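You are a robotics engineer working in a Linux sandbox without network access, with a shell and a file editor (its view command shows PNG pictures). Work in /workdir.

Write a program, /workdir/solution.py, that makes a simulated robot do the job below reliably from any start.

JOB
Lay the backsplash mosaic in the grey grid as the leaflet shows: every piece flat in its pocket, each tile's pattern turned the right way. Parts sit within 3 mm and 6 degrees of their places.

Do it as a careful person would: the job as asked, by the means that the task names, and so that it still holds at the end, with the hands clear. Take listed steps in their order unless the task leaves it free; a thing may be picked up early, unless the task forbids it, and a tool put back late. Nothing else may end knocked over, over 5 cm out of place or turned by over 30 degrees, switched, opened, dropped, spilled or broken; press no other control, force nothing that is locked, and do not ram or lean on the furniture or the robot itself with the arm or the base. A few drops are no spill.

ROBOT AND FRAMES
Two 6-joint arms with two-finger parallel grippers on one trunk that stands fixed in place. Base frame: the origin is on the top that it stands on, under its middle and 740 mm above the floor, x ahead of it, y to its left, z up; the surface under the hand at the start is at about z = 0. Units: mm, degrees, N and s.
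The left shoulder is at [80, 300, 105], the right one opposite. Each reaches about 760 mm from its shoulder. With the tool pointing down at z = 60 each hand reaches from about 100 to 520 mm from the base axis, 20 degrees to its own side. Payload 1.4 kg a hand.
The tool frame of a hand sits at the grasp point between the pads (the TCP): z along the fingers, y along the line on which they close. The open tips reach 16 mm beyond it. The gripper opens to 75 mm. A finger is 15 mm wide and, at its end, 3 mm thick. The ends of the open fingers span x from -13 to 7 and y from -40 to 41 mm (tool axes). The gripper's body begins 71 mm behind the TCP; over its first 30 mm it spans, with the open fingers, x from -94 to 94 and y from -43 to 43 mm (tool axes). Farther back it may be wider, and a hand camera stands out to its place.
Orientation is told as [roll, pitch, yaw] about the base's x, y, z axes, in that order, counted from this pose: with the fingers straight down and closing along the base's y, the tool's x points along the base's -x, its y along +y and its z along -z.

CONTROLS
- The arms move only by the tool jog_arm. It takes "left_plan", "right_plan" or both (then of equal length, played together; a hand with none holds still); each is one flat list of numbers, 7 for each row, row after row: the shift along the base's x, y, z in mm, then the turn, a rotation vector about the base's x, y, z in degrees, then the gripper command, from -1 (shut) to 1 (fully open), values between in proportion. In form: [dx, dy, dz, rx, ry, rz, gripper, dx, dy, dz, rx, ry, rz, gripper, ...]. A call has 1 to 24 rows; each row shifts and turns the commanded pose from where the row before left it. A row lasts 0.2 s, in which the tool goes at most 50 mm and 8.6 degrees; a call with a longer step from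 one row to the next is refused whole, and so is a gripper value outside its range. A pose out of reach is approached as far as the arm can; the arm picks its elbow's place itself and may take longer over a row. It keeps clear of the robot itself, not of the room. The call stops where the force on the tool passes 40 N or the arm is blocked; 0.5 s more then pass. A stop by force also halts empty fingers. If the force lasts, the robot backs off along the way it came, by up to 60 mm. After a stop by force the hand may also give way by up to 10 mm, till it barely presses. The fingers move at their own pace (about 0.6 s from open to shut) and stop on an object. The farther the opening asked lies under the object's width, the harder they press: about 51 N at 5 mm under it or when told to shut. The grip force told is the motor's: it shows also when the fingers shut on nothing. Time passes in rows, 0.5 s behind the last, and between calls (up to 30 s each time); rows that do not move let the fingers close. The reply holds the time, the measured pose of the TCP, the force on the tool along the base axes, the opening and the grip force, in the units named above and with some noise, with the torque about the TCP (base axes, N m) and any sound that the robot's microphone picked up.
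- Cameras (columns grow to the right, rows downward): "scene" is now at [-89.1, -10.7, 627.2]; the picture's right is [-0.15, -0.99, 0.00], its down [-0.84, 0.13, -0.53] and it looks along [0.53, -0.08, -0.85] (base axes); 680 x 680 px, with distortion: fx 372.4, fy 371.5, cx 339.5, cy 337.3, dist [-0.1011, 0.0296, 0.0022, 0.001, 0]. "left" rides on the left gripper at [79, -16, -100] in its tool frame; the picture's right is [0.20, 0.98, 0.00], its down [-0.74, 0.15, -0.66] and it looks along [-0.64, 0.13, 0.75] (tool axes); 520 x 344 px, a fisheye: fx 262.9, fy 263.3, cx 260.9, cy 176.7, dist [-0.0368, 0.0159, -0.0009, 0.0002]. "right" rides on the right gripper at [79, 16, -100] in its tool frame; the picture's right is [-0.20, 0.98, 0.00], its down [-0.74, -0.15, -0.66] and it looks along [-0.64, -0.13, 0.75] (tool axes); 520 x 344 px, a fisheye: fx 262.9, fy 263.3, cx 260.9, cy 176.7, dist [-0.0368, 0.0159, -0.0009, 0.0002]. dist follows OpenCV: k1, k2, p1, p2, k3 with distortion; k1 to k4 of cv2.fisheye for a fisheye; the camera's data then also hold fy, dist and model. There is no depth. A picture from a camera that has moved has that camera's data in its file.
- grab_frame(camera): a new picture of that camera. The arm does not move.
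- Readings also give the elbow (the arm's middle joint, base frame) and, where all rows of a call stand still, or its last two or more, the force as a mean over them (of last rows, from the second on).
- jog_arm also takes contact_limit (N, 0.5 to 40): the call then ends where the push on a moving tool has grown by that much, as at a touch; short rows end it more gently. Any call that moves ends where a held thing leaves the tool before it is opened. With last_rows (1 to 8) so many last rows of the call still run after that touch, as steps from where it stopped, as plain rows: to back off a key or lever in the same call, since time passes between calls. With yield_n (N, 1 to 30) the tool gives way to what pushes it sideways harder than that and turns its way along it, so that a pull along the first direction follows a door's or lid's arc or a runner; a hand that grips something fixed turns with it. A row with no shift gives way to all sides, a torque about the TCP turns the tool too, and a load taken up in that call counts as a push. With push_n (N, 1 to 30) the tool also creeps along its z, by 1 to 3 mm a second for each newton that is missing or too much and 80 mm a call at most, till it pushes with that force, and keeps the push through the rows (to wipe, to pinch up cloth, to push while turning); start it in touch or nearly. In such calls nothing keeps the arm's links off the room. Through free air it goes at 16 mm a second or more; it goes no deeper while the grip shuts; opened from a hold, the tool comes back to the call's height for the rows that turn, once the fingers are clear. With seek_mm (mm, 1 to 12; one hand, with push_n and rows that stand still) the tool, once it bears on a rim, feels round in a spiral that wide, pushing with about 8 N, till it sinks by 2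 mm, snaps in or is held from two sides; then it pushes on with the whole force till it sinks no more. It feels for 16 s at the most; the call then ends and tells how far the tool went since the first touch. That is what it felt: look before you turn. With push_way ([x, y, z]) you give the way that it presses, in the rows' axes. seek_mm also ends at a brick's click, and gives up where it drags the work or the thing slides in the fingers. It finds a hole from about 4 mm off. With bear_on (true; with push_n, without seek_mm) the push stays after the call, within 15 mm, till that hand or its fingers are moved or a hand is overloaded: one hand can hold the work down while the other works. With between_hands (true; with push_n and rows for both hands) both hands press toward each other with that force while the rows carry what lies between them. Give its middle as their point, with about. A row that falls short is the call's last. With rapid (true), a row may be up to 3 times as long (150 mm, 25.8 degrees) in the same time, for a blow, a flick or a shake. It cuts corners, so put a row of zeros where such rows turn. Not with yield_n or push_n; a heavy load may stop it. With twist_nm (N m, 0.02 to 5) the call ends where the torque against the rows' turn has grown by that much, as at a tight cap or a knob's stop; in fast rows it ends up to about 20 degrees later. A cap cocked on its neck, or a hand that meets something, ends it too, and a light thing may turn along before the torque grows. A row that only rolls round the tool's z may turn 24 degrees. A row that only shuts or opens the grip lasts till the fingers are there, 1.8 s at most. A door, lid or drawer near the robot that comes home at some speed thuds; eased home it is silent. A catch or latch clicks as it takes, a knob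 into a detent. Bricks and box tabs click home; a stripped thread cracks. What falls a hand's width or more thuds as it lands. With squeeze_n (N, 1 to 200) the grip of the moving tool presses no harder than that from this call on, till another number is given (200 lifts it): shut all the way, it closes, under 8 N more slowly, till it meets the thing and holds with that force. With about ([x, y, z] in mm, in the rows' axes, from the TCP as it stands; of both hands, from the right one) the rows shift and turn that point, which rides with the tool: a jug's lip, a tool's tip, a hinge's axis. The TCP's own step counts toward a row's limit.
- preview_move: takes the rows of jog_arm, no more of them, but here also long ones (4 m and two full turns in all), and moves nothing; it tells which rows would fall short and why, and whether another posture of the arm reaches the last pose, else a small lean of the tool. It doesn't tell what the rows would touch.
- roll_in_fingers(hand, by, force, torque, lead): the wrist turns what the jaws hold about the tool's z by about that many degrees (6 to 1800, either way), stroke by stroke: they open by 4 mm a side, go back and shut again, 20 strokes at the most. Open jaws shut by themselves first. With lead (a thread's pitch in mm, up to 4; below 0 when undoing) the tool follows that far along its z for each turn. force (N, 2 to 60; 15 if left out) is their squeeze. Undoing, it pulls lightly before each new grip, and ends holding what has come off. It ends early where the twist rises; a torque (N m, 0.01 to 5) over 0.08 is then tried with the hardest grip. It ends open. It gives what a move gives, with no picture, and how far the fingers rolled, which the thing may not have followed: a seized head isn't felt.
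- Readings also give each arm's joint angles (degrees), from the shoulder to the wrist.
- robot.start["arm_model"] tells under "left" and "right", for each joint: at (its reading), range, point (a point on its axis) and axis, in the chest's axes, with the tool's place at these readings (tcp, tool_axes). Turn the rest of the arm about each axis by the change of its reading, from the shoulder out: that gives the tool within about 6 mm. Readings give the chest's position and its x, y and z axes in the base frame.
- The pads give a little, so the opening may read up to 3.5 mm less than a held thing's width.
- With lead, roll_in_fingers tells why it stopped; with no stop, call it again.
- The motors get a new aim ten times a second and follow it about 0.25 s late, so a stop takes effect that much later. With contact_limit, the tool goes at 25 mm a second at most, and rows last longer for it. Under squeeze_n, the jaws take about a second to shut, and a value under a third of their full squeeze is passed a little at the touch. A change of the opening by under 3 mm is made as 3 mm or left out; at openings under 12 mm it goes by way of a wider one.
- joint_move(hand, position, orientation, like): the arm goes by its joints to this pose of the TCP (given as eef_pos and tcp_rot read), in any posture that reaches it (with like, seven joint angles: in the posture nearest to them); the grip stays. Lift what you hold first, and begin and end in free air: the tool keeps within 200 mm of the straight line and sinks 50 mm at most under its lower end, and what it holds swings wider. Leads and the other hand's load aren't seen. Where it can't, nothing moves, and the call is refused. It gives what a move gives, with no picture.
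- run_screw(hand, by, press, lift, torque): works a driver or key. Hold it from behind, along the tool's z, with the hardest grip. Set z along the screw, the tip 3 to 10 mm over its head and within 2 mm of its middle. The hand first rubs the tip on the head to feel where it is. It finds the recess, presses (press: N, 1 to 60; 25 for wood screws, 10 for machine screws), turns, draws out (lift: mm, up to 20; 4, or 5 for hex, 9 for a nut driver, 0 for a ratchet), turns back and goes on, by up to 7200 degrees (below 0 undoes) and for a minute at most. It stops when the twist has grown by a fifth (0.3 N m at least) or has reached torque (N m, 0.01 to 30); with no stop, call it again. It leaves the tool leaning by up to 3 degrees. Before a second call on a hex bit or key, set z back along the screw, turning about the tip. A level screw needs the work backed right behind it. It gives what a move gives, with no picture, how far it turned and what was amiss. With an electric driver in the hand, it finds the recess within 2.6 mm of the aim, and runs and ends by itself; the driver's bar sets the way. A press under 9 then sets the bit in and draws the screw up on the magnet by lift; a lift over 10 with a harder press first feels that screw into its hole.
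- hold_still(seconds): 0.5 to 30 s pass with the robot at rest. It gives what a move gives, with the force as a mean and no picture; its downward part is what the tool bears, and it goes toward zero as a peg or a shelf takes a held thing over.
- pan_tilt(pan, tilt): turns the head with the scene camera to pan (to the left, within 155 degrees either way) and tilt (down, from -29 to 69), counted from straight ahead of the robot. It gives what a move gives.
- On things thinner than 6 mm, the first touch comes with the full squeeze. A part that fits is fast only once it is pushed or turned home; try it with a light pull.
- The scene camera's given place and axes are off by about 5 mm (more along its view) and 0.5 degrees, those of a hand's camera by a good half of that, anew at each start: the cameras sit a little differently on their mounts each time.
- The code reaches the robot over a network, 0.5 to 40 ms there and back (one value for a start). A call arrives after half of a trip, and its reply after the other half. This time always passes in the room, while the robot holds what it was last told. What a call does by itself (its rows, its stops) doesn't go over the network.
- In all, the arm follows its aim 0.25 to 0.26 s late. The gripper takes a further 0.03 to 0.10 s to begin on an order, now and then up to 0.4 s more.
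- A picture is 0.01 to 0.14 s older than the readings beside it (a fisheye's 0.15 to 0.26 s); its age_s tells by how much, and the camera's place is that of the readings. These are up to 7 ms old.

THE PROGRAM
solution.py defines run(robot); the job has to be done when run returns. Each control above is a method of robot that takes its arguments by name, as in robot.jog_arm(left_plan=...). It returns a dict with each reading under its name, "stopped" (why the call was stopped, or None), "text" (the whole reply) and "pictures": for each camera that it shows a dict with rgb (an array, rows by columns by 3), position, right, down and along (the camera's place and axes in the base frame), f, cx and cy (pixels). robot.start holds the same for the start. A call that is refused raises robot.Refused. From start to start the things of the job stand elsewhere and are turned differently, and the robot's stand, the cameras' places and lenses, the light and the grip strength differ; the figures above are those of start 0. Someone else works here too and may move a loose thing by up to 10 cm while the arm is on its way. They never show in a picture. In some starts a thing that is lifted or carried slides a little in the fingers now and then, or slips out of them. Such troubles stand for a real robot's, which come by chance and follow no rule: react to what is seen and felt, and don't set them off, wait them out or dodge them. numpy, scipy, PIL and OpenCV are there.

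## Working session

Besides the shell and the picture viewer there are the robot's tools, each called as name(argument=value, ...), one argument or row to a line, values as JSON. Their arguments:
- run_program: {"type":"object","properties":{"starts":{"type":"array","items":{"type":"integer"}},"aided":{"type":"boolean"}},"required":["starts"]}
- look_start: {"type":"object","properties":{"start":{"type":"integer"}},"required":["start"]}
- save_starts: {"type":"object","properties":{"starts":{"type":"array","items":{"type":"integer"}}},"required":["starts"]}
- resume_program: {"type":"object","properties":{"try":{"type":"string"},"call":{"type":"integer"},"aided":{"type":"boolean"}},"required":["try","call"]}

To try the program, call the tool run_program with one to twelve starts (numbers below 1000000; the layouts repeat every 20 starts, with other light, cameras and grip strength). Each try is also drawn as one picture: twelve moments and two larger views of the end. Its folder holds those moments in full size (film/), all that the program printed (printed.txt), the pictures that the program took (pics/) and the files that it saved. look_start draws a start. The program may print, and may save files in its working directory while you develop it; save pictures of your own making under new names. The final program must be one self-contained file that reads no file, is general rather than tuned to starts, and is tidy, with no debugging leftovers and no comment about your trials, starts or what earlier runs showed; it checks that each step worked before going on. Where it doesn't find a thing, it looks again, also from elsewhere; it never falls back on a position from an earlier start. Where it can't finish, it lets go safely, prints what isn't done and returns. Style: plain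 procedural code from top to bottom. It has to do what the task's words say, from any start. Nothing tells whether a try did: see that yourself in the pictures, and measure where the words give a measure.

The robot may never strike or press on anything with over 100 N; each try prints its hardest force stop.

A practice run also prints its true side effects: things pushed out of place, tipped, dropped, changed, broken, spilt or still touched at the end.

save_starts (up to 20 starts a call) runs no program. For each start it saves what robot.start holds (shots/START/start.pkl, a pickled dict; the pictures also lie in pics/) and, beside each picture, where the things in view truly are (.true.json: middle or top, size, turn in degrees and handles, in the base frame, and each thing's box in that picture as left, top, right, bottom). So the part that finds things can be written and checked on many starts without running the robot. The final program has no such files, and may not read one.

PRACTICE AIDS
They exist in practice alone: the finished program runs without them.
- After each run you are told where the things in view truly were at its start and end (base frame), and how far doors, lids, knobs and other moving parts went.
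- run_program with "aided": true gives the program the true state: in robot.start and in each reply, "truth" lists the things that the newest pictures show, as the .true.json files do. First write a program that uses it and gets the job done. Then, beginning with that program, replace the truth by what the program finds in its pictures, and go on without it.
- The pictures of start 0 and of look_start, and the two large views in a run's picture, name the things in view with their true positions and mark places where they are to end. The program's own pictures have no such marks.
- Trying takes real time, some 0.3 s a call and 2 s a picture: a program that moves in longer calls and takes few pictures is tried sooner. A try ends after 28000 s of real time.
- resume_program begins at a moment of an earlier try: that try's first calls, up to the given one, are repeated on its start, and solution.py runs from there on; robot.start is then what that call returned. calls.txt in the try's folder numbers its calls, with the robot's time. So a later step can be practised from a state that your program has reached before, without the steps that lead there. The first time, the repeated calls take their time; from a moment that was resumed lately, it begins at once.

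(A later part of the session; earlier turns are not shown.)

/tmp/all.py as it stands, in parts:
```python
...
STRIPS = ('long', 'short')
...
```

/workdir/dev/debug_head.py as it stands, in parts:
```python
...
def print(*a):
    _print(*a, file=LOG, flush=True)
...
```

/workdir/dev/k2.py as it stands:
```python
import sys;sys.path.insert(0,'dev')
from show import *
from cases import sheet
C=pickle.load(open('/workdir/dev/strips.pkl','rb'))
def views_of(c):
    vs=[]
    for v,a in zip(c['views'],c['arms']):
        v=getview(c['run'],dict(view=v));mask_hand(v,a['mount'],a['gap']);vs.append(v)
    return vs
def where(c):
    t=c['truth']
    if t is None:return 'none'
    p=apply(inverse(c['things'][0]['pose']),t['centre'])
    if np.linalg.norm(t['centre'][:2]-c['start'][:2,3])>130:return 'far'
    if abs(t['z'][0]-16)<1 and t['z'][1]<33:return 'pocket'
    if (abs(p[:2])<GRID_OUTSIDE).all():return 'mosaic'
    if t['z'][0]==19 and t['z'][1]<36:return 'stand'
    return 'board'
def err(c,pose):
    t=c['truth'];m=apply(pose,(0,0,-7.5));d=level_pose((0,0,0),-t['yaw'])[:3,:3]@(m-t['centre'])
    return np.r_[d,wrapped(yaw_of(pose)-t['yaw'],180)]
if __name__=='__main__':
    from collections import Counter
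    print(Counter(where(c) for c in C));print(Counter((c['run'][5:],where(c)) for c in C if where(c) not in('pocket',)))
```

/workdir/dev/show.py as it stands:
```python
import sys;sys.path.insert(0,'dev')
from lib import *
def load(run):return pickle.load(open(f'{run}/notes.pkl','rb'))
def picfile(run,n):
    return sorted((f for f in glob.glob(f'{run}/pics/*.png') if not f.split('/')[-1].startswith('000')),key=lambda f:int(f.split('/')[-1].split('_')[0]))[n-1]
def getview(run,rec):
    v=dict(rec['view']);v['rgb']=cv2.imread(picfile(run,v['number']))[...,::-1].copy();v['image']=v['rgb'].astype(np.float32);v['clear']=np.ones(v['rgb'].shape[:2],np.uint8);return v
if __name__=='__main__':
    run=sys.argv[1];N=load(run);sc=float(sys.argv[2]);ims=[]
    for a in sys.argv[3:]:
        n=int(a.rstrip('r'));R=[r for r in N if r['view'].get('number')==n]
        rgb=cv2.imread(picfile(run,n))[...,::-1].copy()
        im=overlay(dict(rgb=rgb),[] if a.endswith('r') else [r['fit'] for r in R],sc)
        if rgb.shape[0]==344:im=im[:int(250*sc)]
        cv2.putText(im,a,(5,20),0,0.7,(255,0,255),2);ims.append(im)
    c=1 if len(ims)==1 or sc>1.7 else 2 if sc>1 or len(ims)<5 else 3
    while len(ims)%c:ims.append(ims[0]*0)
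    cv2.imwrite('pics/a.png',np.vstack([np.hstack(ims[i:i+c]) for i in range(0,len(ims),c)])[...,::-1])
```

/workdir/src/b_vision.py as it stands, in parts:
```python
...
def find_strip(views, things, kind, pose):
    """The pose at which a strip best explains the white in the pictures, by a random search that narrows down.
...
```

```bash
cd /workdir && sed -n 400,820p src/d_job.py
```

```text
def direct_plans(job, pocket):
    """Ways to fill a pocket, with the piece that suits it when all of its kind are shared out."""
    kind = pocket['kind']
    candidates = [piece for piece in loose(job) if piece['kind'] == kind]
    pockets = [pocket] + [p for p in job['pockets'] if p['kind'] == kind and not p['piece'] and p is not pocket]
    picks = [grip_costs(job, piece, True) for piece in candidates]
    drops = [grip_costs(job, p, False) for p in pockets]

    def pairings(pick, drop):
        return [(a + b, key, end[2] - key[2]) for (key, a), (end, b) in product(pick.items(), drop.items())
                if key[:2] == end[:2] and (end[2] - key[2]) % SYMMETRY[kind] == 0]

    table = [[pairings(pick, drop) for pick in picks] for drop in drops]
    costs = np.array([[min(min(ways)[0], 200) if ways else 300 for ways in row] for row in table])
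    plans = []
    for index, piece in enumerate(candidates):
        rest = np.delete(costs[1:], index, axis=1)
        for cost, key, turn in table[0][index]:
            target = pocket['pose'] @ level_pose((0, 0, 0), turn)
            plans.append(make_plan(job, cost + rest[linear_sum_assignment(rest)].sum(), piece, key,
                                   target=target, end=target @ grip_of(kind, key[2], key[1])))
    return plans


def free_spots(job, piece):
    """The nearest free places where a piece of this size has lain; for a corner piece also the middle row of tiles."""
    kind, rest = upright(piece['kind']), others(job, piece)[2:]
    spots = [dict(spot, kind=kind) for spot in job['spots']
             if SIZE[spot['kind']] == SIZE[kind] and not any(overlap(spot, other) for other in rest)]
    spots.sort(key=lambda spot: np.linalg.norm((spot['pose'] - piece['pose'])[:2, 3]))
    tiles = [pocket['pose'] for pocket in job['pockets'][4:8] if pocket['piece'] and kind == 'corner']
    return spots[:4 - len(tiles)] + [dict(kind=kind, pose=raised(tile, SIZE[kind][2])) for tile in tiles]


def tipping(costs):
    """Those of the grips on a toppled piece with which the hand leans far over its top."""
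    return {key: cost for key, cost in costs.items() if grip_of('toppled', key[2], key[1])[0, 2] < -0.3}


def relay_plans(job, piece):
    """Ways to set a piece down at a free spot.

    A toppled piece is taken with the hand leaning over its top and let go with it leaning the other way, so that it
    tips upright. Where the hand can't lean so, the piece is first laid down turned another way.
    """
    picks, ways, toppled = grip_costs(job, piece, True), [], piece['kind'] == 'toppled'
    for spot in free_spots(job, piece):
        pairs = product((tipping(picks) if toppled else picks).items(), grip_costs(job, spot, False).items())
        ways += [(a + b, key, spot, end) for (key, a), (end, b) in pairs
                 if end[0] == key[0] and (abs(end[1] - key[1]) >= 60 if toppled else end[1] == key[1])]
        for turn in (0, 90, 180, 270) if toppled else ():
            lying = dict(kind='toppled', pose=spot['pose'] @ level_pose((0, 0, SIZE['toppled'][2] - SIZE['corner'][2]), turn))
            drops = grip_costs(job, lying, False)
            onward = 25 + min(tipping(drops).values(), default=np.inf)
            ways += [(picks[key] + drops[key] + onward, key, lying, key) for key in drops if key in picks and onward < np.inf]
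    return [make_plan(job, cost, piece, key, target=None, spot=spot, end=spot['pose'] @ grip_of(spot['kind'], end[2], end[1]))
            for cost, key, spot, end in ways]


def allowed(job, arm, poses):
    """Ask the robot whether the arm can come down to these poses without meeting itself."""
    make_room(job, arm)
    for pose in poses:
        above, down = solve(arm, raised(pose, HOVER)), solve(arm, pose)
        keys = list(np.linspace(arm['aim'], above, 13)[1:]) + [down]
        try:
            text = job['robot'].preview_move(**rows_through(arm, keys)[0])['text']
        except job['robot'].Refused:
            return False
        if 'fall short' in text:
            print('   preview', pose[:3, 3], text[:200])  # DEBUG
            return False
    return True


def choose_plan(job, pocket):
    """The best thing to do next for a pocket, or None. Pieces that lie in the grid or on others are taken first."""
    def in_the_way(piece):
        return in_grid(job, piece) or any(overlap(piece, p) > 0.1 for p in loose(job) if p is not piece)

    candidates = [piece for piece in loose(job) if overlap(piece, pocket) > 0.1]
    candidates = candidates or list(filter(in_the_way, loose(job, pocket['kind']))) or loose(job, pocket['kind'])
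    plans = [plan for plan in direct_plans(job, pocket) if any(plan['piece'] is piece for piece in candidates)]
    for piece in [None] + candidates:
        for plan in sorted(relay_plans(job, piece) if piece else plans, key=lambda plan: plan['cost'])[:20]:
            if allowed(job, plan['arm'], (approach(job, plan['piece'], plan['grip'])[2], plan['end'])):
                return plan
    return None


# ---------------------------------------------------------------- handling a piece

def holds(arm, piece):
    return -3.8 < arm['gap'] - SIZE[piece['kind']][1] < 1


def standing_on(piece, tool, level):
    """This pose of the tool, raised or lowered so that its load comes down to this level."""
    return raised(tool, level - apply(tool @ inverse(piece['grip']), corners_of(piece['kind']))[:, 2].min())


def vantage(job, arm, kind, tool, height):
    """A pose above a grip from which the camera, which sits off to one side, sees both sides of the piece alike."""
    aside, half = arm['mount'][1, 3], SIZE[kind][1] / 2 - 8
    above, gap = raised(tool, height), wide(job, kind, tool)
    shifted = above @ pose_of((0, np.clip(aside, -half, half) - aside, 0))
    return shifted if strain(job, arm, shifted, gap) < strain(job, arm, above, gap) + 6 else above


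def pick(job, arm, piece, grip):
    """Take a piece and lift it. False if it wasn't where it was thought to be, or didn't come along."""
    kind, was, things = piece['kind'], piece['pose'], others(job, piece)
    tool = tool_on(piece, grip)
    rise(job, arm, CARRY + 25)
    anchor(job, arm)
    if not move(job, arm, vantage(job, arm, kind, tool, max(HOVER, CARRY + 30 - tool[2, 3])), wide(job, kind, tool), 1):
        return False
    if not piece['examined'] or not (kind in CORNERS or in_grid(job, piece) or tilt_of(was) > 3):
        if not locate(job, look(job, arm), piece) and not piece['examined']:
            return False
    change = difference(piece['pose'], was)
    cost, _, tool = approach(job, piece, grip)
    if np.linalg.norm(change[:2]) > 25 or abs(change[5]) > 25 or cost + strain(job, arm, tool, SIZE[kind][1] + 14) == np.inf:
        return False
    gap = wide(job, kind, tool)
    height = 14 + max(0, -finger_room(tool, SIZE[kind][1], gap + 24, things) - 9)
    if not move(job, arm, vantage(job, arm, kind, tool, height), gap, 2):
        return False
    doubt = 0.3 if piece['examined'] and in_grid(job, piece) else 1
    pose, share = refine([look(job, arm)], things, kind, piece['pose'], doubt ** 2 * spread(2, 2, 1 if kind in TILES else 0.2, 0.5, 0.5, 2), (6 * doubt + 0.5, 3, 2, 2))
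    print('   close', round(share, 2), difference(pose, piece['pose']), pose[:3, 3], round(tilt_of(pose), 1))  # DEBUG
    if share < (0.3 if kind in STRIPS and piece['examined'] else 0.5):
        return False
    piece['pose'] = pose
    cost, opening, tool = approach(job, piece, grip)
    if cost == np.inf or not (move(job, arm, raised(tool, 13), opening) and settle(job, arm, tool, 0.6)):
        return False
    set_fingers(job, arm, 0)
    if not holds(arm, piece):
        print('   empty', arm['gap'])  # DEBUG
        set_fingers(job, arm, opening)
        return False
    if not piece['tried'] and not in_grid(job, piece) and tilt_of(pose) < 3:
        job['spots'].append(dict(kind=kind, pose=level_pose(pose[:3, 3], yaw_of(pose))))
    # The pads centre and square the piece; along them it stays as it lay.
    off = difference(inverse(tool_pose(arm)) @ pose, inverse(grip))
    in_hand = motion_about(inverse(grip)[:3, 3], off * (1, 0, 1, 0, 1, 0)) @ inverse(grip)
    arm['held'], piece['grip'], piece['taken'], piece['source'] = piece, inverse(in_hand), inverse(in_hand), pose
    return move(job, arm, standing_on(piece, tool_pose(arm), max(CARRY, pose[2, 3] + 3)))


def see_in_hand(job, arm, view, anew=False):
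    """Measure how the held piece sits between the fingers. False if it is gone or can't be made out.

    Anew, it is also looked for where it would be after sliding.
    """
    piece, tool = arm['held'], tool_pose(arm)
    if not holds(arm, piece):
        return False
    kind, was, about_tips = piece['kind'], inverse(piece['taken']), np.eye(6)
    about_tips[:3, 3:] = np.radians(np.cross(np.eye(3), was[:3, 3] - TIP)).T
    axes = np.kron(np.eye(2), tool[:3, :3]) @ about_tips

    def fit(slide, sigmas, reaches):
        guess = tool @ motion_about(np.array(TIP), np.array([slide[0], 0, slide[1], 0, slide[2], 0])) @ was
        guess = slid_to_end(view, kind, guess, 10 if anew else 4) if kind in STRIPS else guess
        pose, share = refine([view], others(job, piece), kind, guess, axes @ sigmas @ axes.T, reaches)
        return slid_to_end(view, kind, pose, 4) if kind in STRIPS else pose, share

    if kind in CORNERS:
        # Little shows of a black piece between black fingers, so only a clearly better fit counts.
        pose, share = fit((0, 0, 0), spread(1.5, 0.3, 0.2, 0.5, 1, 0.3), ()) if anew else (None, 0)
        if anew: print('   hand', round(share, 2), round(fit((0, 0, 0), spread(0.2, 0.3, 0.2, 0.5, 1, 0.3), ())[1], 2), difference(inverse(tool) @ pose, was), 'gap', arm['gap'])  # DEBUG
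        if share > 0.55 and share > fit((0, 0, 0), spread(0.2, 0.3, 0.2, 0.5, 1, 0.3), ())[1] + 0.1:
            piece['pose'], piece['grip'] = pose, inverse(pose) @ tool
        return True
    depth = (1.2 if anew else 0.6) if kind in TILES else 0.2
    pose, share = fit((0, 0, 0), spread(1.5, 0.3, depth, 0.5, 1, 0.3), (6, 4, 2, 2))
    print('   hand', anew, round(share, 2), difference(inverse(tool) @ pose, was), 'gap', arm['gap'])  # DEBUG
    if anew and share < 0.75:
        fits = [fit(slide, spread(3, 0.3, 2, 0.5, 6, 0.3), (8, 6, 4, 2, 2)) for slide in product((0, -6, 6), (0, 4), (0, -12, 12))]
        pose, share = max(fits + [(pose, share + 0.15)], key=lambda fitted: fitted[1])
        print('   slid?', round(share, 2), difference(inverse(tool) @ pose, was))  # DEBUG
    # A share of nought means that no edge stands out against this background, which tells nothing new.
    seen = share > (0.55 if kind in TILES else 0.4)
    if seen:
        piece['pose'], piece['grip'] = pose, inverse(pose) @ tool
        piece['taken'] = piece['grip'] if anew else piece['taken']
    return seen or share == 0


def miss_of(kind, pose, target):
    """How far a piece's lower corners lie from their places in the pocket: along it, across it and above it."""
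    return apply(inverse(target) @ turned_towards(pose, target, SYMMETRY[kind]), corners_of(kind)) - corners_of(kind)


def play_used(kind, pose, target):
    """The share of the pocket's play that a piece at this pose takes up."""
    play = (1.4, 1.4) if kind in TILES else (1.4, 2.2) if kind in STRIPS else (2.2, 2.2)
    return np.max(np.abs(miss_of(kind, pose, target)[:, :2]) / play)


def lower(job, arm, target):
    """Bring the held piece down to just over its pocket, steering by the camera. False if that couldn't be done."""
    piece = arm['held']
    kind = piece['kind']
    if not (move(job, arm, raised(target @ piece['grip'], max(15, SIZE[kind][2] + 2)), rest=2) and see_in_hand(job, arm, look(job, arm))):
        return False
    for attempt in range(6):
        height = max(5, release_height(job, piece, target @ piece['grip']))
        if not settle(job, arm, raised(target @ piece['grip'], height), 0.45 if kind in TILES else 0.55):
            return False
        view = look(job, arm)
        if not (see_in_hand(job, arm, view) and view['located']):
            return False
        miss = miss_of(kind, piece['pose'], target); print('   servo', miss[:, :2].mean(0), np.abs(miss[:, :2]).max(0), miss[:, 2], round(height, 1))  # DEBUG
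        if play_used(kind, piece['pose'], target) < 0.5 + 0.07 * attempt:
            return True
        # Down here, between its neighbours, a piece has no room for a large correction.
        if np.abs(miss_of(kind, piece['pose'], target)[:, :2]).max() > 3:
            return False
    return False


def let_go(job, arm, air):
    piece, arm['held'] = arm['held'], None
    set_fingers(job, arm, SIZE[piece['kind']][1] + air)


def place(job, arm, target):
    """Carry the held piece over its pocket, lower it and let go. False if that couldn't be done."""
    piece = arm['held']
    true_target, target = target, target @ pose_of(OFFSETS.pop(0)) if OFFSETS else target  # DEBUG
    for attempt in range(3):
        rise(job, arm, standing_on(piece, tool_pose(arm), CARRY)[2, 3])
        if attempt:
            anchor(job, arm)
        if not (holds(arm, piece) and move(job, arm, standing_on(piece, target @ piece['grip'], CARRY), rest=2)):
            return False
        seen = see_in_hand(job, arm, look(job, arm), True)
        if seen and strain(job, arm, target @ piece['grip'], arm['gap']) < np.inf and lower(job, arm, target):
            let_go(job, arm, 4)
            piece['pose'] = target
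            piece['pose'] = true_target  # DEBUG
            return True
    return False


def set_down(job, arm, tool, spot, clearance=1):
    """Set the held piece down with this pose of the tool, so that it comes to lie as the spot tells."""
    piece = arm['held']
    ground = apply(spot['pose'], corners_of(spot['kind']))[:, 2].min()
    for pose, level in ((tool_pose(arm), CARRY), (tool, CARRY), (tool, ground + 10), (tool, ground + clearance)):
        if not (holds(arm, piece) and move(job, arm, standing_on(piece, pose, level), rest=2)):
            break
        if level == ground + 10:
            look(job, arm)
    if holds(arm, piece):
        let_go(job, arm, 8)
        turn = yaw_of(inverse(spot['pose']) @ piece['pose'])
        piece.update(kind=spot['kind'], pose=spot['pose'] @ level_pose((0, 0, 0), turn))


def on_its_side(arm, piece):
    """Whether the held piece is a strip that has rolled over, which makes it a millimetre narrower."""
    return piece['kind'] in STRIPS and -3 < arm['gap'] - SIZE[piece['kind']][1] < -1.35


def top_side(job, piece):
    """To which side the top of a rolled strip most likely faces: away from the higher ground that it rolled off."""
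    stands = [dict(spot, pose=raised(spot['pose'], -SIZE[spot['kind']][2])) for spot in job['spots']]
    beside = [apply(piece['source'], footprint(piece['kind']) + (0, 20 * side, 0)) for side in (-1, 1)]
    right, left = (heights_under(points, others(job, piece) + stands).mean() for points in beside)
    return np.sign(right - left + 5 * piece.get('top', np.zeros(3)) @ piece['source'][:3, 1])


def roll_back(job, arm):
    """Set the held strip down on the laid tiles, leaning so far that it tips over with its top up."""
    piece, options = arm['held'], []
    kind, side, tiles = piece['kind'], top_side(job, piece), FLOOR + SIZE[TILES[0]][2]
    for x, yaw, way in product((0, -45, 45), (0, 90, 180, 270), (-1, 1)):
        pose = job['things'][0]['pose'] @ level_pose((x, 0, tiles + SIZE[kind][2] - FLOOR), yaw)
        tool = standing_on(piece, pose @ pose_of(turn=(60 * way, 0, 0)) @ piece['grip'], tiles)
        cost = sum(strain(job, arm, raised(tool, height), SIZE[kind][1] + 8) for height in (0, HOVER))
        under = heights_under(apply(pose, filled(corners_of(kind), 12)), others(job, piece))
        if cost < 60 and under.max() < tiles + 1:
            options.append((cost + 30 * (way == -side), tool, pose))
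    for cost, tool, pose in sorted(options, key=lambda option: option[0]):
        if allowed(job, arm, [tool]):
            print('   ROLL', round(cost, 1), pose[:3, 3], round(yaw_of(pose)), tool[:3, 2], side, piece['source'][:3, 1])  # DEBUG
            set_down(job, arm, tool, dict(kind=kind, pose=pose), -1)
            piece['top'] = tool[:3, 2]  # should it fall back on its side
            # The lower finger is drawn out from under the strip.
            return move(job, arm, tool_pose(arm) @ pose_of((0, 0, -25)), rest=1)
    return False


def carry_out(job, plan):
    """Move a piece as planned. However that goes, the hand ends empty, and the piece's pose is the best guess."""
    arm, piece = plan['arm'], plan['piece']
    picked = pick(job, arm, piece, plan['grip'])
    picked = picked and drop_test(job, arm, plan)  # DEBUG
    if picked and on_its_side(arm, piece):
        roll_back(job, arm)
    if picked and arm['held'] and plan['target'] is None:
        set_down(job, arm, plan['end'], plan['spot'])
    elif picked and arm['held']:
        place(job, arm, plan['target'])
    if arm['held'] and holds(arm, piece):
        print('   PUT BACK')  # DEBUG
        set_down(job, arm, piece['source'] @ piece['grip'], dict(kind=piece['kind'], pose=piece['source']))
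    if arm['held']:
        print('   FALLEN', piece['pose'][:3, 3], arm['gap'])  # DEBUG
        arm['held'] = None
        piece['pose'] = level_pose(np.r_[piece['pose'][:2, 3], STAND + SIZE[piece['kind']][2]], yaw_of(piece['pose']))
    piece['tried'].append(plan['key'])


def lies_in(piece, pocket):
    """Whether a piece lies flat in a pocket, turned the right way."""
    poses = pocket['kind'], piece['pose'], pocket['pose']
    heights = miss_of(*poses)[:, 2]
    print('   SEAT', piece['kind'], round(play_used(*poses), 2), miss_of(*poses)[:, :2].mean(0), heights)  # DEBUG
    flat = max(np.ptp(heights), *np.abs(heights)) < (3.2 if pocket['kind'] in STRIPS else 2.5)
    return piece['kind'] == pocket['kind'] and flat and play_used(*poses) < 1.6


def rub_home(job, plan, radius):
    """Press the fingertips on a tile that rides on a rib, and slide it in circles until it drops in."""
    arm, grip, target = plan['arm'], plan['grip'], plan['target']
    touch = target @ pose_of(-apply(grip, TIP) * (0, 0, 1) + (0, 0, 6.5 * np.hypot(grip[2, 0], grip[2, 1]))) @ grip
    off = (plan['piece']['pose'] - target)[:3, 3]
    make_room(job, arm)
    if not (move(job, arm, raised(touch, 30), 22) and move(job, arm, raised(pose_of(off) @ touch, 7), rest=2)):
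        return
    first = np.arctan2(-off[1], -off[0])
    shifts = [off + (0, 0, 2), off, off - (0, 0, 2), (0, 0, off[2] - 2)]
    shifts += [(size * np.cos(first + angle), size * np.sin(first + angle), z) for angle, size, z in zip(
        np.linspace(0, 4 * np.pi, 17), radius * np.minimum(np.linspace(2, 0, 17), 1), np.linspace(off[2] - 2, -1.5, 17))]
    aims = [solve(arm, pose_of(shift) @ touch, arm['q']) for shift in shifts]
    if all(aim is not None for aim in aims):
        jog(job, arm, [aim + 0.5 * arm['bias'] for aim in aims], 1)
        print('   rubbed', difference(tool_pose(arm), touch), arm['force'])  # DEBUG


def fill(job, pocket):
    """One attempt to fill a pocket."""
    kind = pocket['kind']
    if missing(job, kind):
        survey(job, [kind])
    # From afar, a corner piece that stands can't be told from one that lies on its side.
    for piece in loose(job, kind):
        if kind in CORNERS and not piece['examined']:
            examine(job, piece)
    plan = choose_plan(job, pocket)
    if plan:
        print(pocket['name'], plan['tag'], 'relay' * (plan['target'] is None), plan['piece']['pose'][:2, 3].round(), 't', job['time'], '#', job['shots'])  # DEBUG
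        carry_out(job, plan)
        pocket['plan'] = pocket['plan'] if plan['target'] is None else plan
    else:
        print('NO PLAN', pocket['name'])  # DEBUG
    for piece in [plan['piece']] if plan else loose(job, kind):
        for radius in (5, 6.5, 8, None):
            if not examine(job, piece):
                break
            if lies_in(piece, pocket):
                flat = level_pose(np.r_[piece['pose'][:2, 3], pocket['pose'][2, 3]], yaw_of(piece['pose']))
                piece['pose'], piece['pocket'], pocket['piece'] = flat, pocket, piece
                return
            if not (radius and kind in TILES and pocket['plan'] and play_used(kind, piece['pose'], pocket['pose']) < 6):
                break
            rub_home(job, dict(pocket['plan'], piece=piece), radius)


def verify(job):
    """Look the mosaic over, and strike off the pieces that don't lie in their pockets after all."""
    views = [look(job, arm) for arm in ready_arms(job) for _ in tour(job, arm, 3)]
    for pocket in (pocket for pocket in job['pockets'] if pocket['piece']):
        piece = pocket['piece']
        pose, share = refine(views, others(job, piece), piece['kind'], piece['pose'], spread(2, 2, 2, 3, 3, 3), (4, 3, 2, 2))
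        print('verify', pocket['name'], round(share, 2))  # DEBUG
        if share < 0.7 or not lies_in(dict(piece, pose=pose), pocket):
            piece['pocket'] = pocket['piece'] = None
            if examine(job, piece) and lies_in(piece, pocket):
                piece['pocket'], pocket['piece'] = pocket, piece


def run(robot):
    job = dict(robot=robot, arms=[make_arm(robot.start, name) for name in ('left', 'right')],
               things=[], doubts=[], spots=[])
    begin_notes(job)  # DEBUG
    if not find_grid(job):
        print('Not done: the grid was not found.')
        return
    grid = job['things'][0]['pose']
    job['pockets'] = [dict(kind=kind, name=f'{kind} piece at ({x}, {y})', piece=None, plan=None,
                           pose=grid @ level_pose((x, y, SIZE[kind][2]), yaw))
                      for step in STEPS for kind, x, y, yaw in step]
    survey(job, SIZE)
    setup_test(job)  # DEBUG
    for arm in job['arms']:
        arm['ready'] = calibrate(job, arm) or calibrate(job, arm)
    for _ in range(2):
        for pocket in job['pockets']:
            if SKIP([p is pocket for p in job['pockets']].index(True)): continue  # DEBUG
            for _ in range(7):
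                if _ >= ATTEMPTS: break  # DEBUG
                if not pocket['piece']:
                    fill(job, pocket)
        verify(job)
        if all(pocket['piece'] for pocket in job['pockets']):
            break
        if all(p['piece'] or SKIP(i) for i, p in enumerate(job['pockets'])): break  # DEBUG
    make_room(job, None)
    for pocket in job['pockets']:
        if not pocket['piece']:
            print(f"Not done: the {pocket['name']} of the grid isn't laid.")
```

```bash
cd /workdir && cat dev/k9.py dev/k4.py dev/build.py; cat dev/debug_head.py; cat dev/stress1.txt
```

```text
from k4 import *
part=int(sys.argv[1]);R={};S={}
for i,c in enumerate(C):
    if i%2!=part or where(c)=='none' or where(c)=='pocket' and i%6>1:continue
    vs=views_of(c);pose,score=find_strip(vs,c['things'],c['kind'],c['start'])
    pose,share=refine(vs,c['things'],c['kind'],pose,spread(1.5,1.5,1.5,1.5,1.5,1),(3,2,2));R[i]=(min(score+0.3,share+0.2),pose)
    if i%4<2 and where(c)!='far':S[i]=round(float(find_strip(vs,c['things'],STRIPS[c['kind']=='long'],c['start'])[1]),2)
pickle.dump(R,open('/tmp/n%d.pkl'%part,'wb'));print('swapped',len(S),{i:s for i,s in S.items() if s>0.3})
from k2 import *
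def report(R,verbose=True):
    from collections import defaultdict
    S=defaultdict(lambda:[0,0,0,0]);bad=[];E=defaultdict(list)
    for i,(share,pose) in sorted(R.items()):
        c=C[i];e=err(c,pose);w=where(c);good=(np.abs(e)<(6,3.5,3.5,3.5)).all()
        S[w][(0 if good else 2)+(share<=0.6)]+=1
        if good:E[w].append(e)
        if not(good and share>0.6):bad.append('%d:%s:%.2f:%s'%(i,w[0],share,','.join('%.0f'%x for x in e)))
    for w in S:print(w,'right+sure %d right+unsure %d wrong+sure %d wrong+unsure %d'%tuple(S[w]),np.sqrt(np.mean(np.square(E[w]),0)) if E[w] else '')
    if verbose:print(*bad)
if __name__=='__main__':
    R={}
    for p in (0,1):R.update(pickle.load(open('/tmp/%s%d.pkl'%(sys.argv[1],p),'rb')))
    report(R)
import glob,sys,re
src=''.join(open(f).read() for f in sorted(glob.glob('/workdir/src/[a-y]_*.py')))
if sys.argv[1]=='clean':
    src=''.join(l for l in src.splitlines(True) if '# DEBUG' not in l)
else:
    src+=open('/workdir/dev/debug_head.py').read()+'SKIP=lambda i:False\nOFFSETS=[]\nDROPS={}\n'+'\n'.join(sys.argv[2:])+'\n'
compile(src,'x','exec');open('/workdir/solution.py','w').write(src)

import pickle, sys, time, traceback
np.set_printoptions(precision=2, suppress=True, linewidth=190)
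NOTES, JOGS, JOB, ATTEMPTS, LIMIT = [], [], {}, 7, 3000
def setup_test(job):
    pass
def begin_notes(job):
    JOB['job'] = job; job['time'] = 0
def drop_test(job, arm, plan):
    kind = plan['piece']['kind']; todo = DROPS.get('tile' if kind in TILES else kind)
    if on_its_side(arm, plan['piece']): print('   ON ITS SIDE', arm['gap']); return True
    share = todo.pop(0) if todo else None
    if share is None:
        return True
    if share == 'roll':
        print('   TEST ROLL'); plan['piece']['top'] = np.random.default_rng(job['shots']).normal(size=3)
        roll_back(job, arm); plan['piece']['top'] = -plan['piece']['top']
        return False
    path = route(job, arm, standing_on(plan['piece'], plan['end'], CARRY)); n = max(1, int(share * len(path)))
    print('   TEST DROP', share)
    jog(job, arm, path[:n], 0); arm['opening'] = SIZE[plan['piece']['kind']][1] + 12; jog(job, arm, (path + path[-1:])[n:n + 3], 0)
    set_fingers(job, arm, 0); set_fingers(job, arm, 0)
    return False
def note(tag, view, fit, job=None, arm=None, start=None):
    views = [{k: v for k, v in view.items() if k not in ('rgb', 'image', 'clear')} for view in (view if isinstance(view, list) else [view])]
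    view = views[0]
    rec = dict(tag=tag, view=view, views=views, fit=fit, start=start, caller=sys._getframe(2).f_code.co_name)
    if job:
        rec['things'] = [dict(kind=t['kind'], pose=t['pose'], pocket=bool(t.get('pocket'))) for t in job['things']]
    if arm:
        rec['arm'] = {k: v for k, v in arm.items() if k in ('name', 'q', 'play', 'gap', 'mount', 'errors')}
    if fit:
        rec['fit'] = dict(fit, edges={k: v.astype(np.float32) for k, v in fit['edges'].items() if k in ('pixels', 'normal', 'offset', 'rest', 'strength', 'view', 'trust')})
    NOTES.append(rec)
    if tag in ('grid', 'mount', 'head'):
        print('     #%d' % view.get('number', -1), tag, fit and (round(float(fit['share']), 2), fit['count']), fit and fit['x'])
def note_jog(arm, before, part, reply, arrived):
    arm['force'] = reply[arm['name'] + '_ft_force']; JOB['job']['time'] = reply['time_s']
    if reply['time_s'] > LIMIT and not arm['held']: print('TIME LIMIT'); raise SystemExit
    JOGS.append(dict(arm=arm['name'], before=before, aim0=arm['aim'], aims=np.array(part), q=arm['q'], gap=arm['gap'], opening=arm['opening'], force=arm['force'], t=reply['time_s'], held=bool(arm['held']), stopped=reply['stopped']))
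    if not arrived:
        print('   STOP', str(reply['stopped'])[:90], [l[:150] for l in reply['text'].splitlines() if 'out of reach' in l], part[-1] - arm['q'], tool_pose(arm)[:3, 3], arm['gap'], arm['force'])
    for line in reply['text'].splitlines():
        if 'sound' in line.lower() or 'heard' in line.lower():
            print('   SOUND', line[:200])
def note_settle(arm, q, way, error):
    JOGS[-1].update(goal=q, way=way, error=error, bias=arm['bias'])
    print('      settle', error, arm['bias'])
_run = run
_print = print
LOG = open('log.txt', 'w')
def print(*a):
    _print(*a, file=LOG, flush=True)
def run(robot):
    t = time.time(); c = time.process_time()
    try:
        _run(robot)
    except SystemExit:
        pass
    except Exception:
        print(traceback.format_exc()); _print(traceback.format_exc()[-600:])
    _print('real', round(time.time() - t), 'cpu', round(time.process_time() - c), 'empty', [i for i, p in enumerate(JOB['job'].get('pockets', [])) if not p['piece'] and not SKIP(i)])
    pickle.dump(NOTES, open('notes.pkl', 'wb')); pickle.dump(JOGS, open('jogs.pkl', 'wb'))
def note_corner(kind, views, things, start, result):
    note(kind, views, None, dict(things=things), start=start); NOTES[-1].update(result=result, caller=sys._getframe(2).f_code.co_name)
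    return result
def tell_truth(job, arm, pose, views):
    if not job.get('truth'):
        return
    def near(truth):
        truth = truth['things'] if isinstance(truth, dict) else truth
        return [t for t in truth if np.linalg.norm(np.array(t.get('centre', (0, 0, 0)))[:2] - pose[:2, 3]) < 22]
    seen = [t for v in views for t in near(v['truth'])][-1:]
    if not seen:
        job['robot'].pan_tilt(pan=150, tilt=-20); job['robot'].hold_still(seconds=0.5)
        for camera in ('scene', 'left' if arm['name'] == 'right' else 'right'):
            job['truth'] = job['robot'].grab_frame(camera=camera).get('truth'); job['shots'] += 1
        seen = near(job['truth'])
    for t in seen:
        print('   TRUTH', *[v for k, v in t.items() if k not in ('box', 'size')])
def setup_test(job):
    r = np.random.default_rng(int(abs(job['things'][0]['pose'][0, 3]) * 1000))
    s = lambda: float(r.uniform(0.1, 0.9))
    DROPS.update(short=[['roll', None, s()], [s(), None, 'roll']][r.integers(2)], long=[['roll', None, s()], [s(), None, 'roll']][r.integers(2)], corner=[None] * r.integers(4) + [s()])
    print('DROPS', DROPS)
```

```bash
cd /workdir && cat dev/k2.py; cat > dev/k10.py <<'E'
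from k4 import *
part=int(sys.argv[1])
for i,c in enumerate(C):
    if i%2!=part or i%8>1 or where(c) in('none','far') or where(c)=='pocket' and i%6>1:continue
    vs=views_of(c);other=STRIPS[c['kind']=='long']
    pose,score=find_strip(vs,c['things'],other,c['start'])
    if score>0.3:print(i,where(c),c['kind'],'->',other,round(float(score),2),err(c,pose).round(0),len(vs))
E
cd dev; (OMP_NUM_THREADS=1 python3 k10.py 0 & OMP_NUM_THREADS=1 python3 k10.py 1; wait)
```

```text
import sys;sys.path.insert(0,'dev')
from show import *
from cases import sheet
C=pickle.load(open('/workdir/dev/strips.pkl','rb'))
def views_of(c):
    vs=[]
    for v,a in zip(c['views'],c['arms']):
        v=getview(c['run'],dict(view=v));mask_hand(v,a['mount'],a['gap']);vs.append(v)
    return vs
def where(c):
    t=c['truth']
    if t is None:return 'none'
    p=apply(inverse(c['things'][0]['pose']),t['centre'])
    if np.linalg.norm(t['centre'][:2]-c['start'][:2,3])>130:return 'far'
    if abs(t['z'][0]-16)<1 and t['z'][1]<33:return 'pocket'
    if (abs(p[:2])<GRID_OUTSIDE).all():return 'mosaic'
    if t['z'][0]==19 and t['z'][1]<36:return 'stand'
    return 'board'
def err(c,pose):
    t=c['truth'];m=apply(pose,(0,0,-7.5));d=level_pose((0,0,0),-t['yaw'])[:3,:3]@(m-t['centre'])
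    return np.r_[d,wrapped(yaw_of(pose)-t['yaw'],180)]
if __name__=='__main__':
    from collections import Counter
    print(Counter(where(c) for c in C));print(Counter((c['run'][5:],where(c)) for c in C if where(c) not in('pocket',)))Traceback (most recent call last):
Traceback (most recent call last):
  File "/workdir/dev/k10.py", line 5, in <module>
    vs=views_of(c);other=STRIPS[c['kind']=='long']
  File "/workdir/dev/k2.py", line 8, in views_of
    v=getview(c['run'],dict(view=v));mask_hand(v,a['mount'],a['gap']);vs.append(v)
  File "/workdir/dev/show.py", line 7, in getview
    v=dict(rec['view']);v['rgb']=cv2.imread(picfile(run,v['number']))[...,::-1].copy();v['image']=v['rgb'].astype(np.float32);v['clear']=np.ones(v['rgb'].shape[:2],np.uint8);return v
                                            ~~~~~~~^^^^^^^^^^^^^^^^^
  File "/workdir/dev/show.py", line 5, in picfile
    return sorted((f for f in glob.glob(f'{run}/pics/*.png') if not f.split('/')[-1].startswith('000')),key=lambda f:int(f.split('/')[-1].split('_')[0]))[n-1]
           ~~~~~~~~~~~~~~~~~~~~~~~~~~~~~~~~~~~~~~~~~~~~~~~~~~~~~~~~~~~~~~~~~~~~~~~~~~~~~~~~~~~~~~~~~~~~~~~~~~~~~~~~~~~~~~~~~~~~~~~~~~~~~~~~~~~~~~~~~~~~~~^^^^^
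IndexError: list index out of range
  File "/workdir/dev/k10.py", line 5, in <module>
    vs=views_of(c);other=STRIPS[c['kind']=='long']
  File "/workdir/dev/k2.py", line 8, in views_of
    v=getview(c['run'],dict(view=v));mask_hand(v,a['mount'],a['gap']);vs.append(v)
  File "/workdir/dev/show.py", line 7, in getview
    v=dict(rec['view']);v['rgb']=cv2.imread(picfile(run,v['number']))[...,::-1].copy();v['image']=v['rgb'].astype(np.float32);v['clear']=np.ones(v['rgb'].shape[:2],np.uint8);return v
                                            ~~~~~~~^^^^^^^^^^^^^^^^^
  File "/workdir/dev/show.py", line 5, in picfile
    return sorted((f for f in glob.glob(f'{run}/pics/*.png') if not f.split('/')[-1].startswith('000')),key=lambda f:int(f.split('/')[-1].split('_')[0]))[n-1]
           ~~~~~~~~~~~~~~~~~~~~~~~~~~~~~~~~~~~~~~~~~~~~~~~~~~~~~~~~~~~~~~~~~~~~~~~~~~~~~~~~~~~~~~~~~~~~~~~~~~~~~~~~~~~~~~~~~~~~~~~~~~~~~~~~~~~~~~~~~~~~~~^^^^^
IndexError: list index out of range
```

```bash
cd /workdir; (OMP_NUM_THREADS=1 python3 dev/k10.py 0 & OMP_NUM_THREADS=1 python3 dev/k10.py 1; wait)
```

```text
1 pocket short -> long 0.71 [25. -1.  1.  0.] 3
121 pocket short -> long 0.71 [25.  1.  1.  0.] 3
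137 mosaic long -> short 0.45 [-28.  -0.  -1.   0.] 3
153 mosaic long -> short 0.76 [-25.  -1.   0.  -1.] 3
169 mosaic long -> short 0.43 [-8.  1. -2. -1.] 3
233 mosaic long -> short 0.81 [-25.  -2.  -1.   0.] 2
257 mosaic long -> short 0.7 [-24.   0.   4.  -2.] 3
313 mosaic long -> short 0.73 [-24.  -0.   0.  -1.] 3
144 pocket short -> long 0.72 [24. -0.  2. -0.] 3
176 mosaic short -> long 0.43 [ 6. -1. -1.  0.] 3
184 mosaic short -> long 0.42 [-24.  -0.  -0.   0.] 3
200 mosaic short -> long 0.36 [-25.   1.  -3.   0.] 3
224 mosaic long -> short 0.81 [-3. -1.  0. -2.] 3
240 mosaic short -> long 0.45 [ 5.  0. -1.  1.] 3
256 mosaic long -> short 0.84 [-24.   3.  -0.  -5.] 3
272 mosaic short -> long 0.44 [ 2. -1. -3. -0.] 3
280 board short -> long 0.54 [-22.  -1.   1.   2.] 3
```

```bash
cd /workdir; python3 dev/build.py clean; wc solution.py; awk 'length>120{print FILENAME":"FNR": "length}' solution.py | wc -l; for f in src/*.py; do awk '!/# DEBUG/ && length>120{print FILENAME":"FNR":"length": "$0}' $f; done; python3 -c "import pyflakes" ; cat dev/sub.py
```

```text
  1954  13688 102726 solution.py
39
src/a_base.py:131:127:     return np.vstack([(corners[:, None] * (steps - k) + corners * k).reshape(-1, 3) / steps for k in range(1, steps // 2 + 1)])
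src/b_vision.py:70:121:     return np.where(clear[0, :, -3:].all(1), goes_on != (kind == 'long'), 0.2).sum() + (whiter.sum() < 0.4 * len(whiter))
src/b_vision.py:155:121:     """A thing's edge samples in the base frame: point, direction, depth in its box, trust, and whether it is a rib's."""
src/b_vision.py:157:121:     points, ways, bulge = apply(pose, samples[:, :3]), samples[:, 3:6] @ pose[:3, :3].T, samples[:, 6:9] @ pose[:3, :3].T
src/c_arm.py:180:123:     beyond = np.abs(apply(inverse(job['things'][0]['pose']), points)[:, 1]) - BOARD_OUTSIDE[1] if job['things'] else np.inf
src/c_arm.py:351:121:     return [i for i, thing in enumerate(job['things']) if i == 0 or thing.get('pocket') and thing['kind'] not in CORNERS]
src/d_job.py:213:129:         poses = [(back / 10 + abs(lean) / 10, pointing_down(np.r_[place[0] - back, place[1], max(66, place[2] + 34)], yaw, lean))
src/d_job.py:216:145:                           if intrusion(job, pose, OPEN) < -8 and foot_room(arm, pose) > 8), key=lambda option: option[0], default=(np.inf, None))
src/d_job.py:238:122:     """Fit a piece that may lie anyhow near this pose. Gives the share of its edges that were found, its kind and pose."""
src/d_job.py:333:123:     """The tool's pose in a piece's frame. The tips take only its top, and a strip so that an end lies under the camera."""
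src/d_job.py:452:126:             lying = dict(kind='toppled', pose=spot['pose'] @ level_pose((0, 0, SIZE['toppled'][2] - SIZE['corner'][2]), turn))
src/d_job.py:455:126:             ways += [(picks[key] + drops[key] + onward, key, lying, key) for key in drops if key in picks and onward < np.inf]
src/d_job.py:456:126:     return [make_plan(job, cost, piece, key, target=None, spot=spot, end=spot['pose'] @ grip_of(spot['kind'], end[2], end[1]))
src/d_job.py:523:125:     if np.linalg.norm(change[:2]) > 25 or abs(change[5]) > 25 or cost + strain(job, arm, tool, SIZE[kind][1] + 14) == np.inf:
src/d_job.py:530:168:     pose, share = refine([look(job, arm)], things, kind, piece['pose'], doubt ** 2 * spread(2, 2, 1 if kind in TILES else 0.2, 0.5, 0.5, 2), (6 * doubt + 0.5, 3, 2, 2))
src/d_job.py:581:131:         fits = [fit(slide, spread(3, 0.3, 2, 0.5, 6, 0.3), (8, 6, 4, 2, 2)) for slide in product((0, -6, 6), (0, 4), (0, -12, 12))]
src/d_job.py:607:138:     if not (move(job, arm, raised(target @ piece['grip'], max(15, SIZE[kind][2] + 2)), rest=2) and see_in_hand(job, arm, look(job, arm))):
src/d_job.py:739:121:         np.linspace(0, 4 * np.pi, 17), radius * np.minimum(np.linspace(2, 0, 17), 1), np.linspace(off[2] - 2, -1.5, 17))]
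src/d_job.py:780:125:         pose, share = refine(views, others(job, piece), piece['kind'], piece['pose'], spread(2, 2, 2, 3, 3, 3), (4, 3, 2, 2))
def sub(path,pairs):
    s=open(path).read()
    for a,b in pairs:
        assert s.count(a)==1,(path,a,s.count(a))
        s=s.replace(a,b)
    open(path,'w').write(s)Traceback (most recent call last):
  File "/workdir/dev/build.py", line 7, in <module>
    compile(src,'x','exec');open('/workdir/solution.py','w').write(src)
    ~~~~~~~^^^^^^^^^^^^^^^^
  File "x", line 1852
    for piece in [plan['piece']] if plan else loose(job, kind):
    ^^^
IndentationError: expected an indented block after 'else' statement on line 1851
Traceback (most recent call last):
  File "<string>", line 1, in <module>
    import pyflakes
ModuleNotFoundError: No module named 'pyflakes'
```

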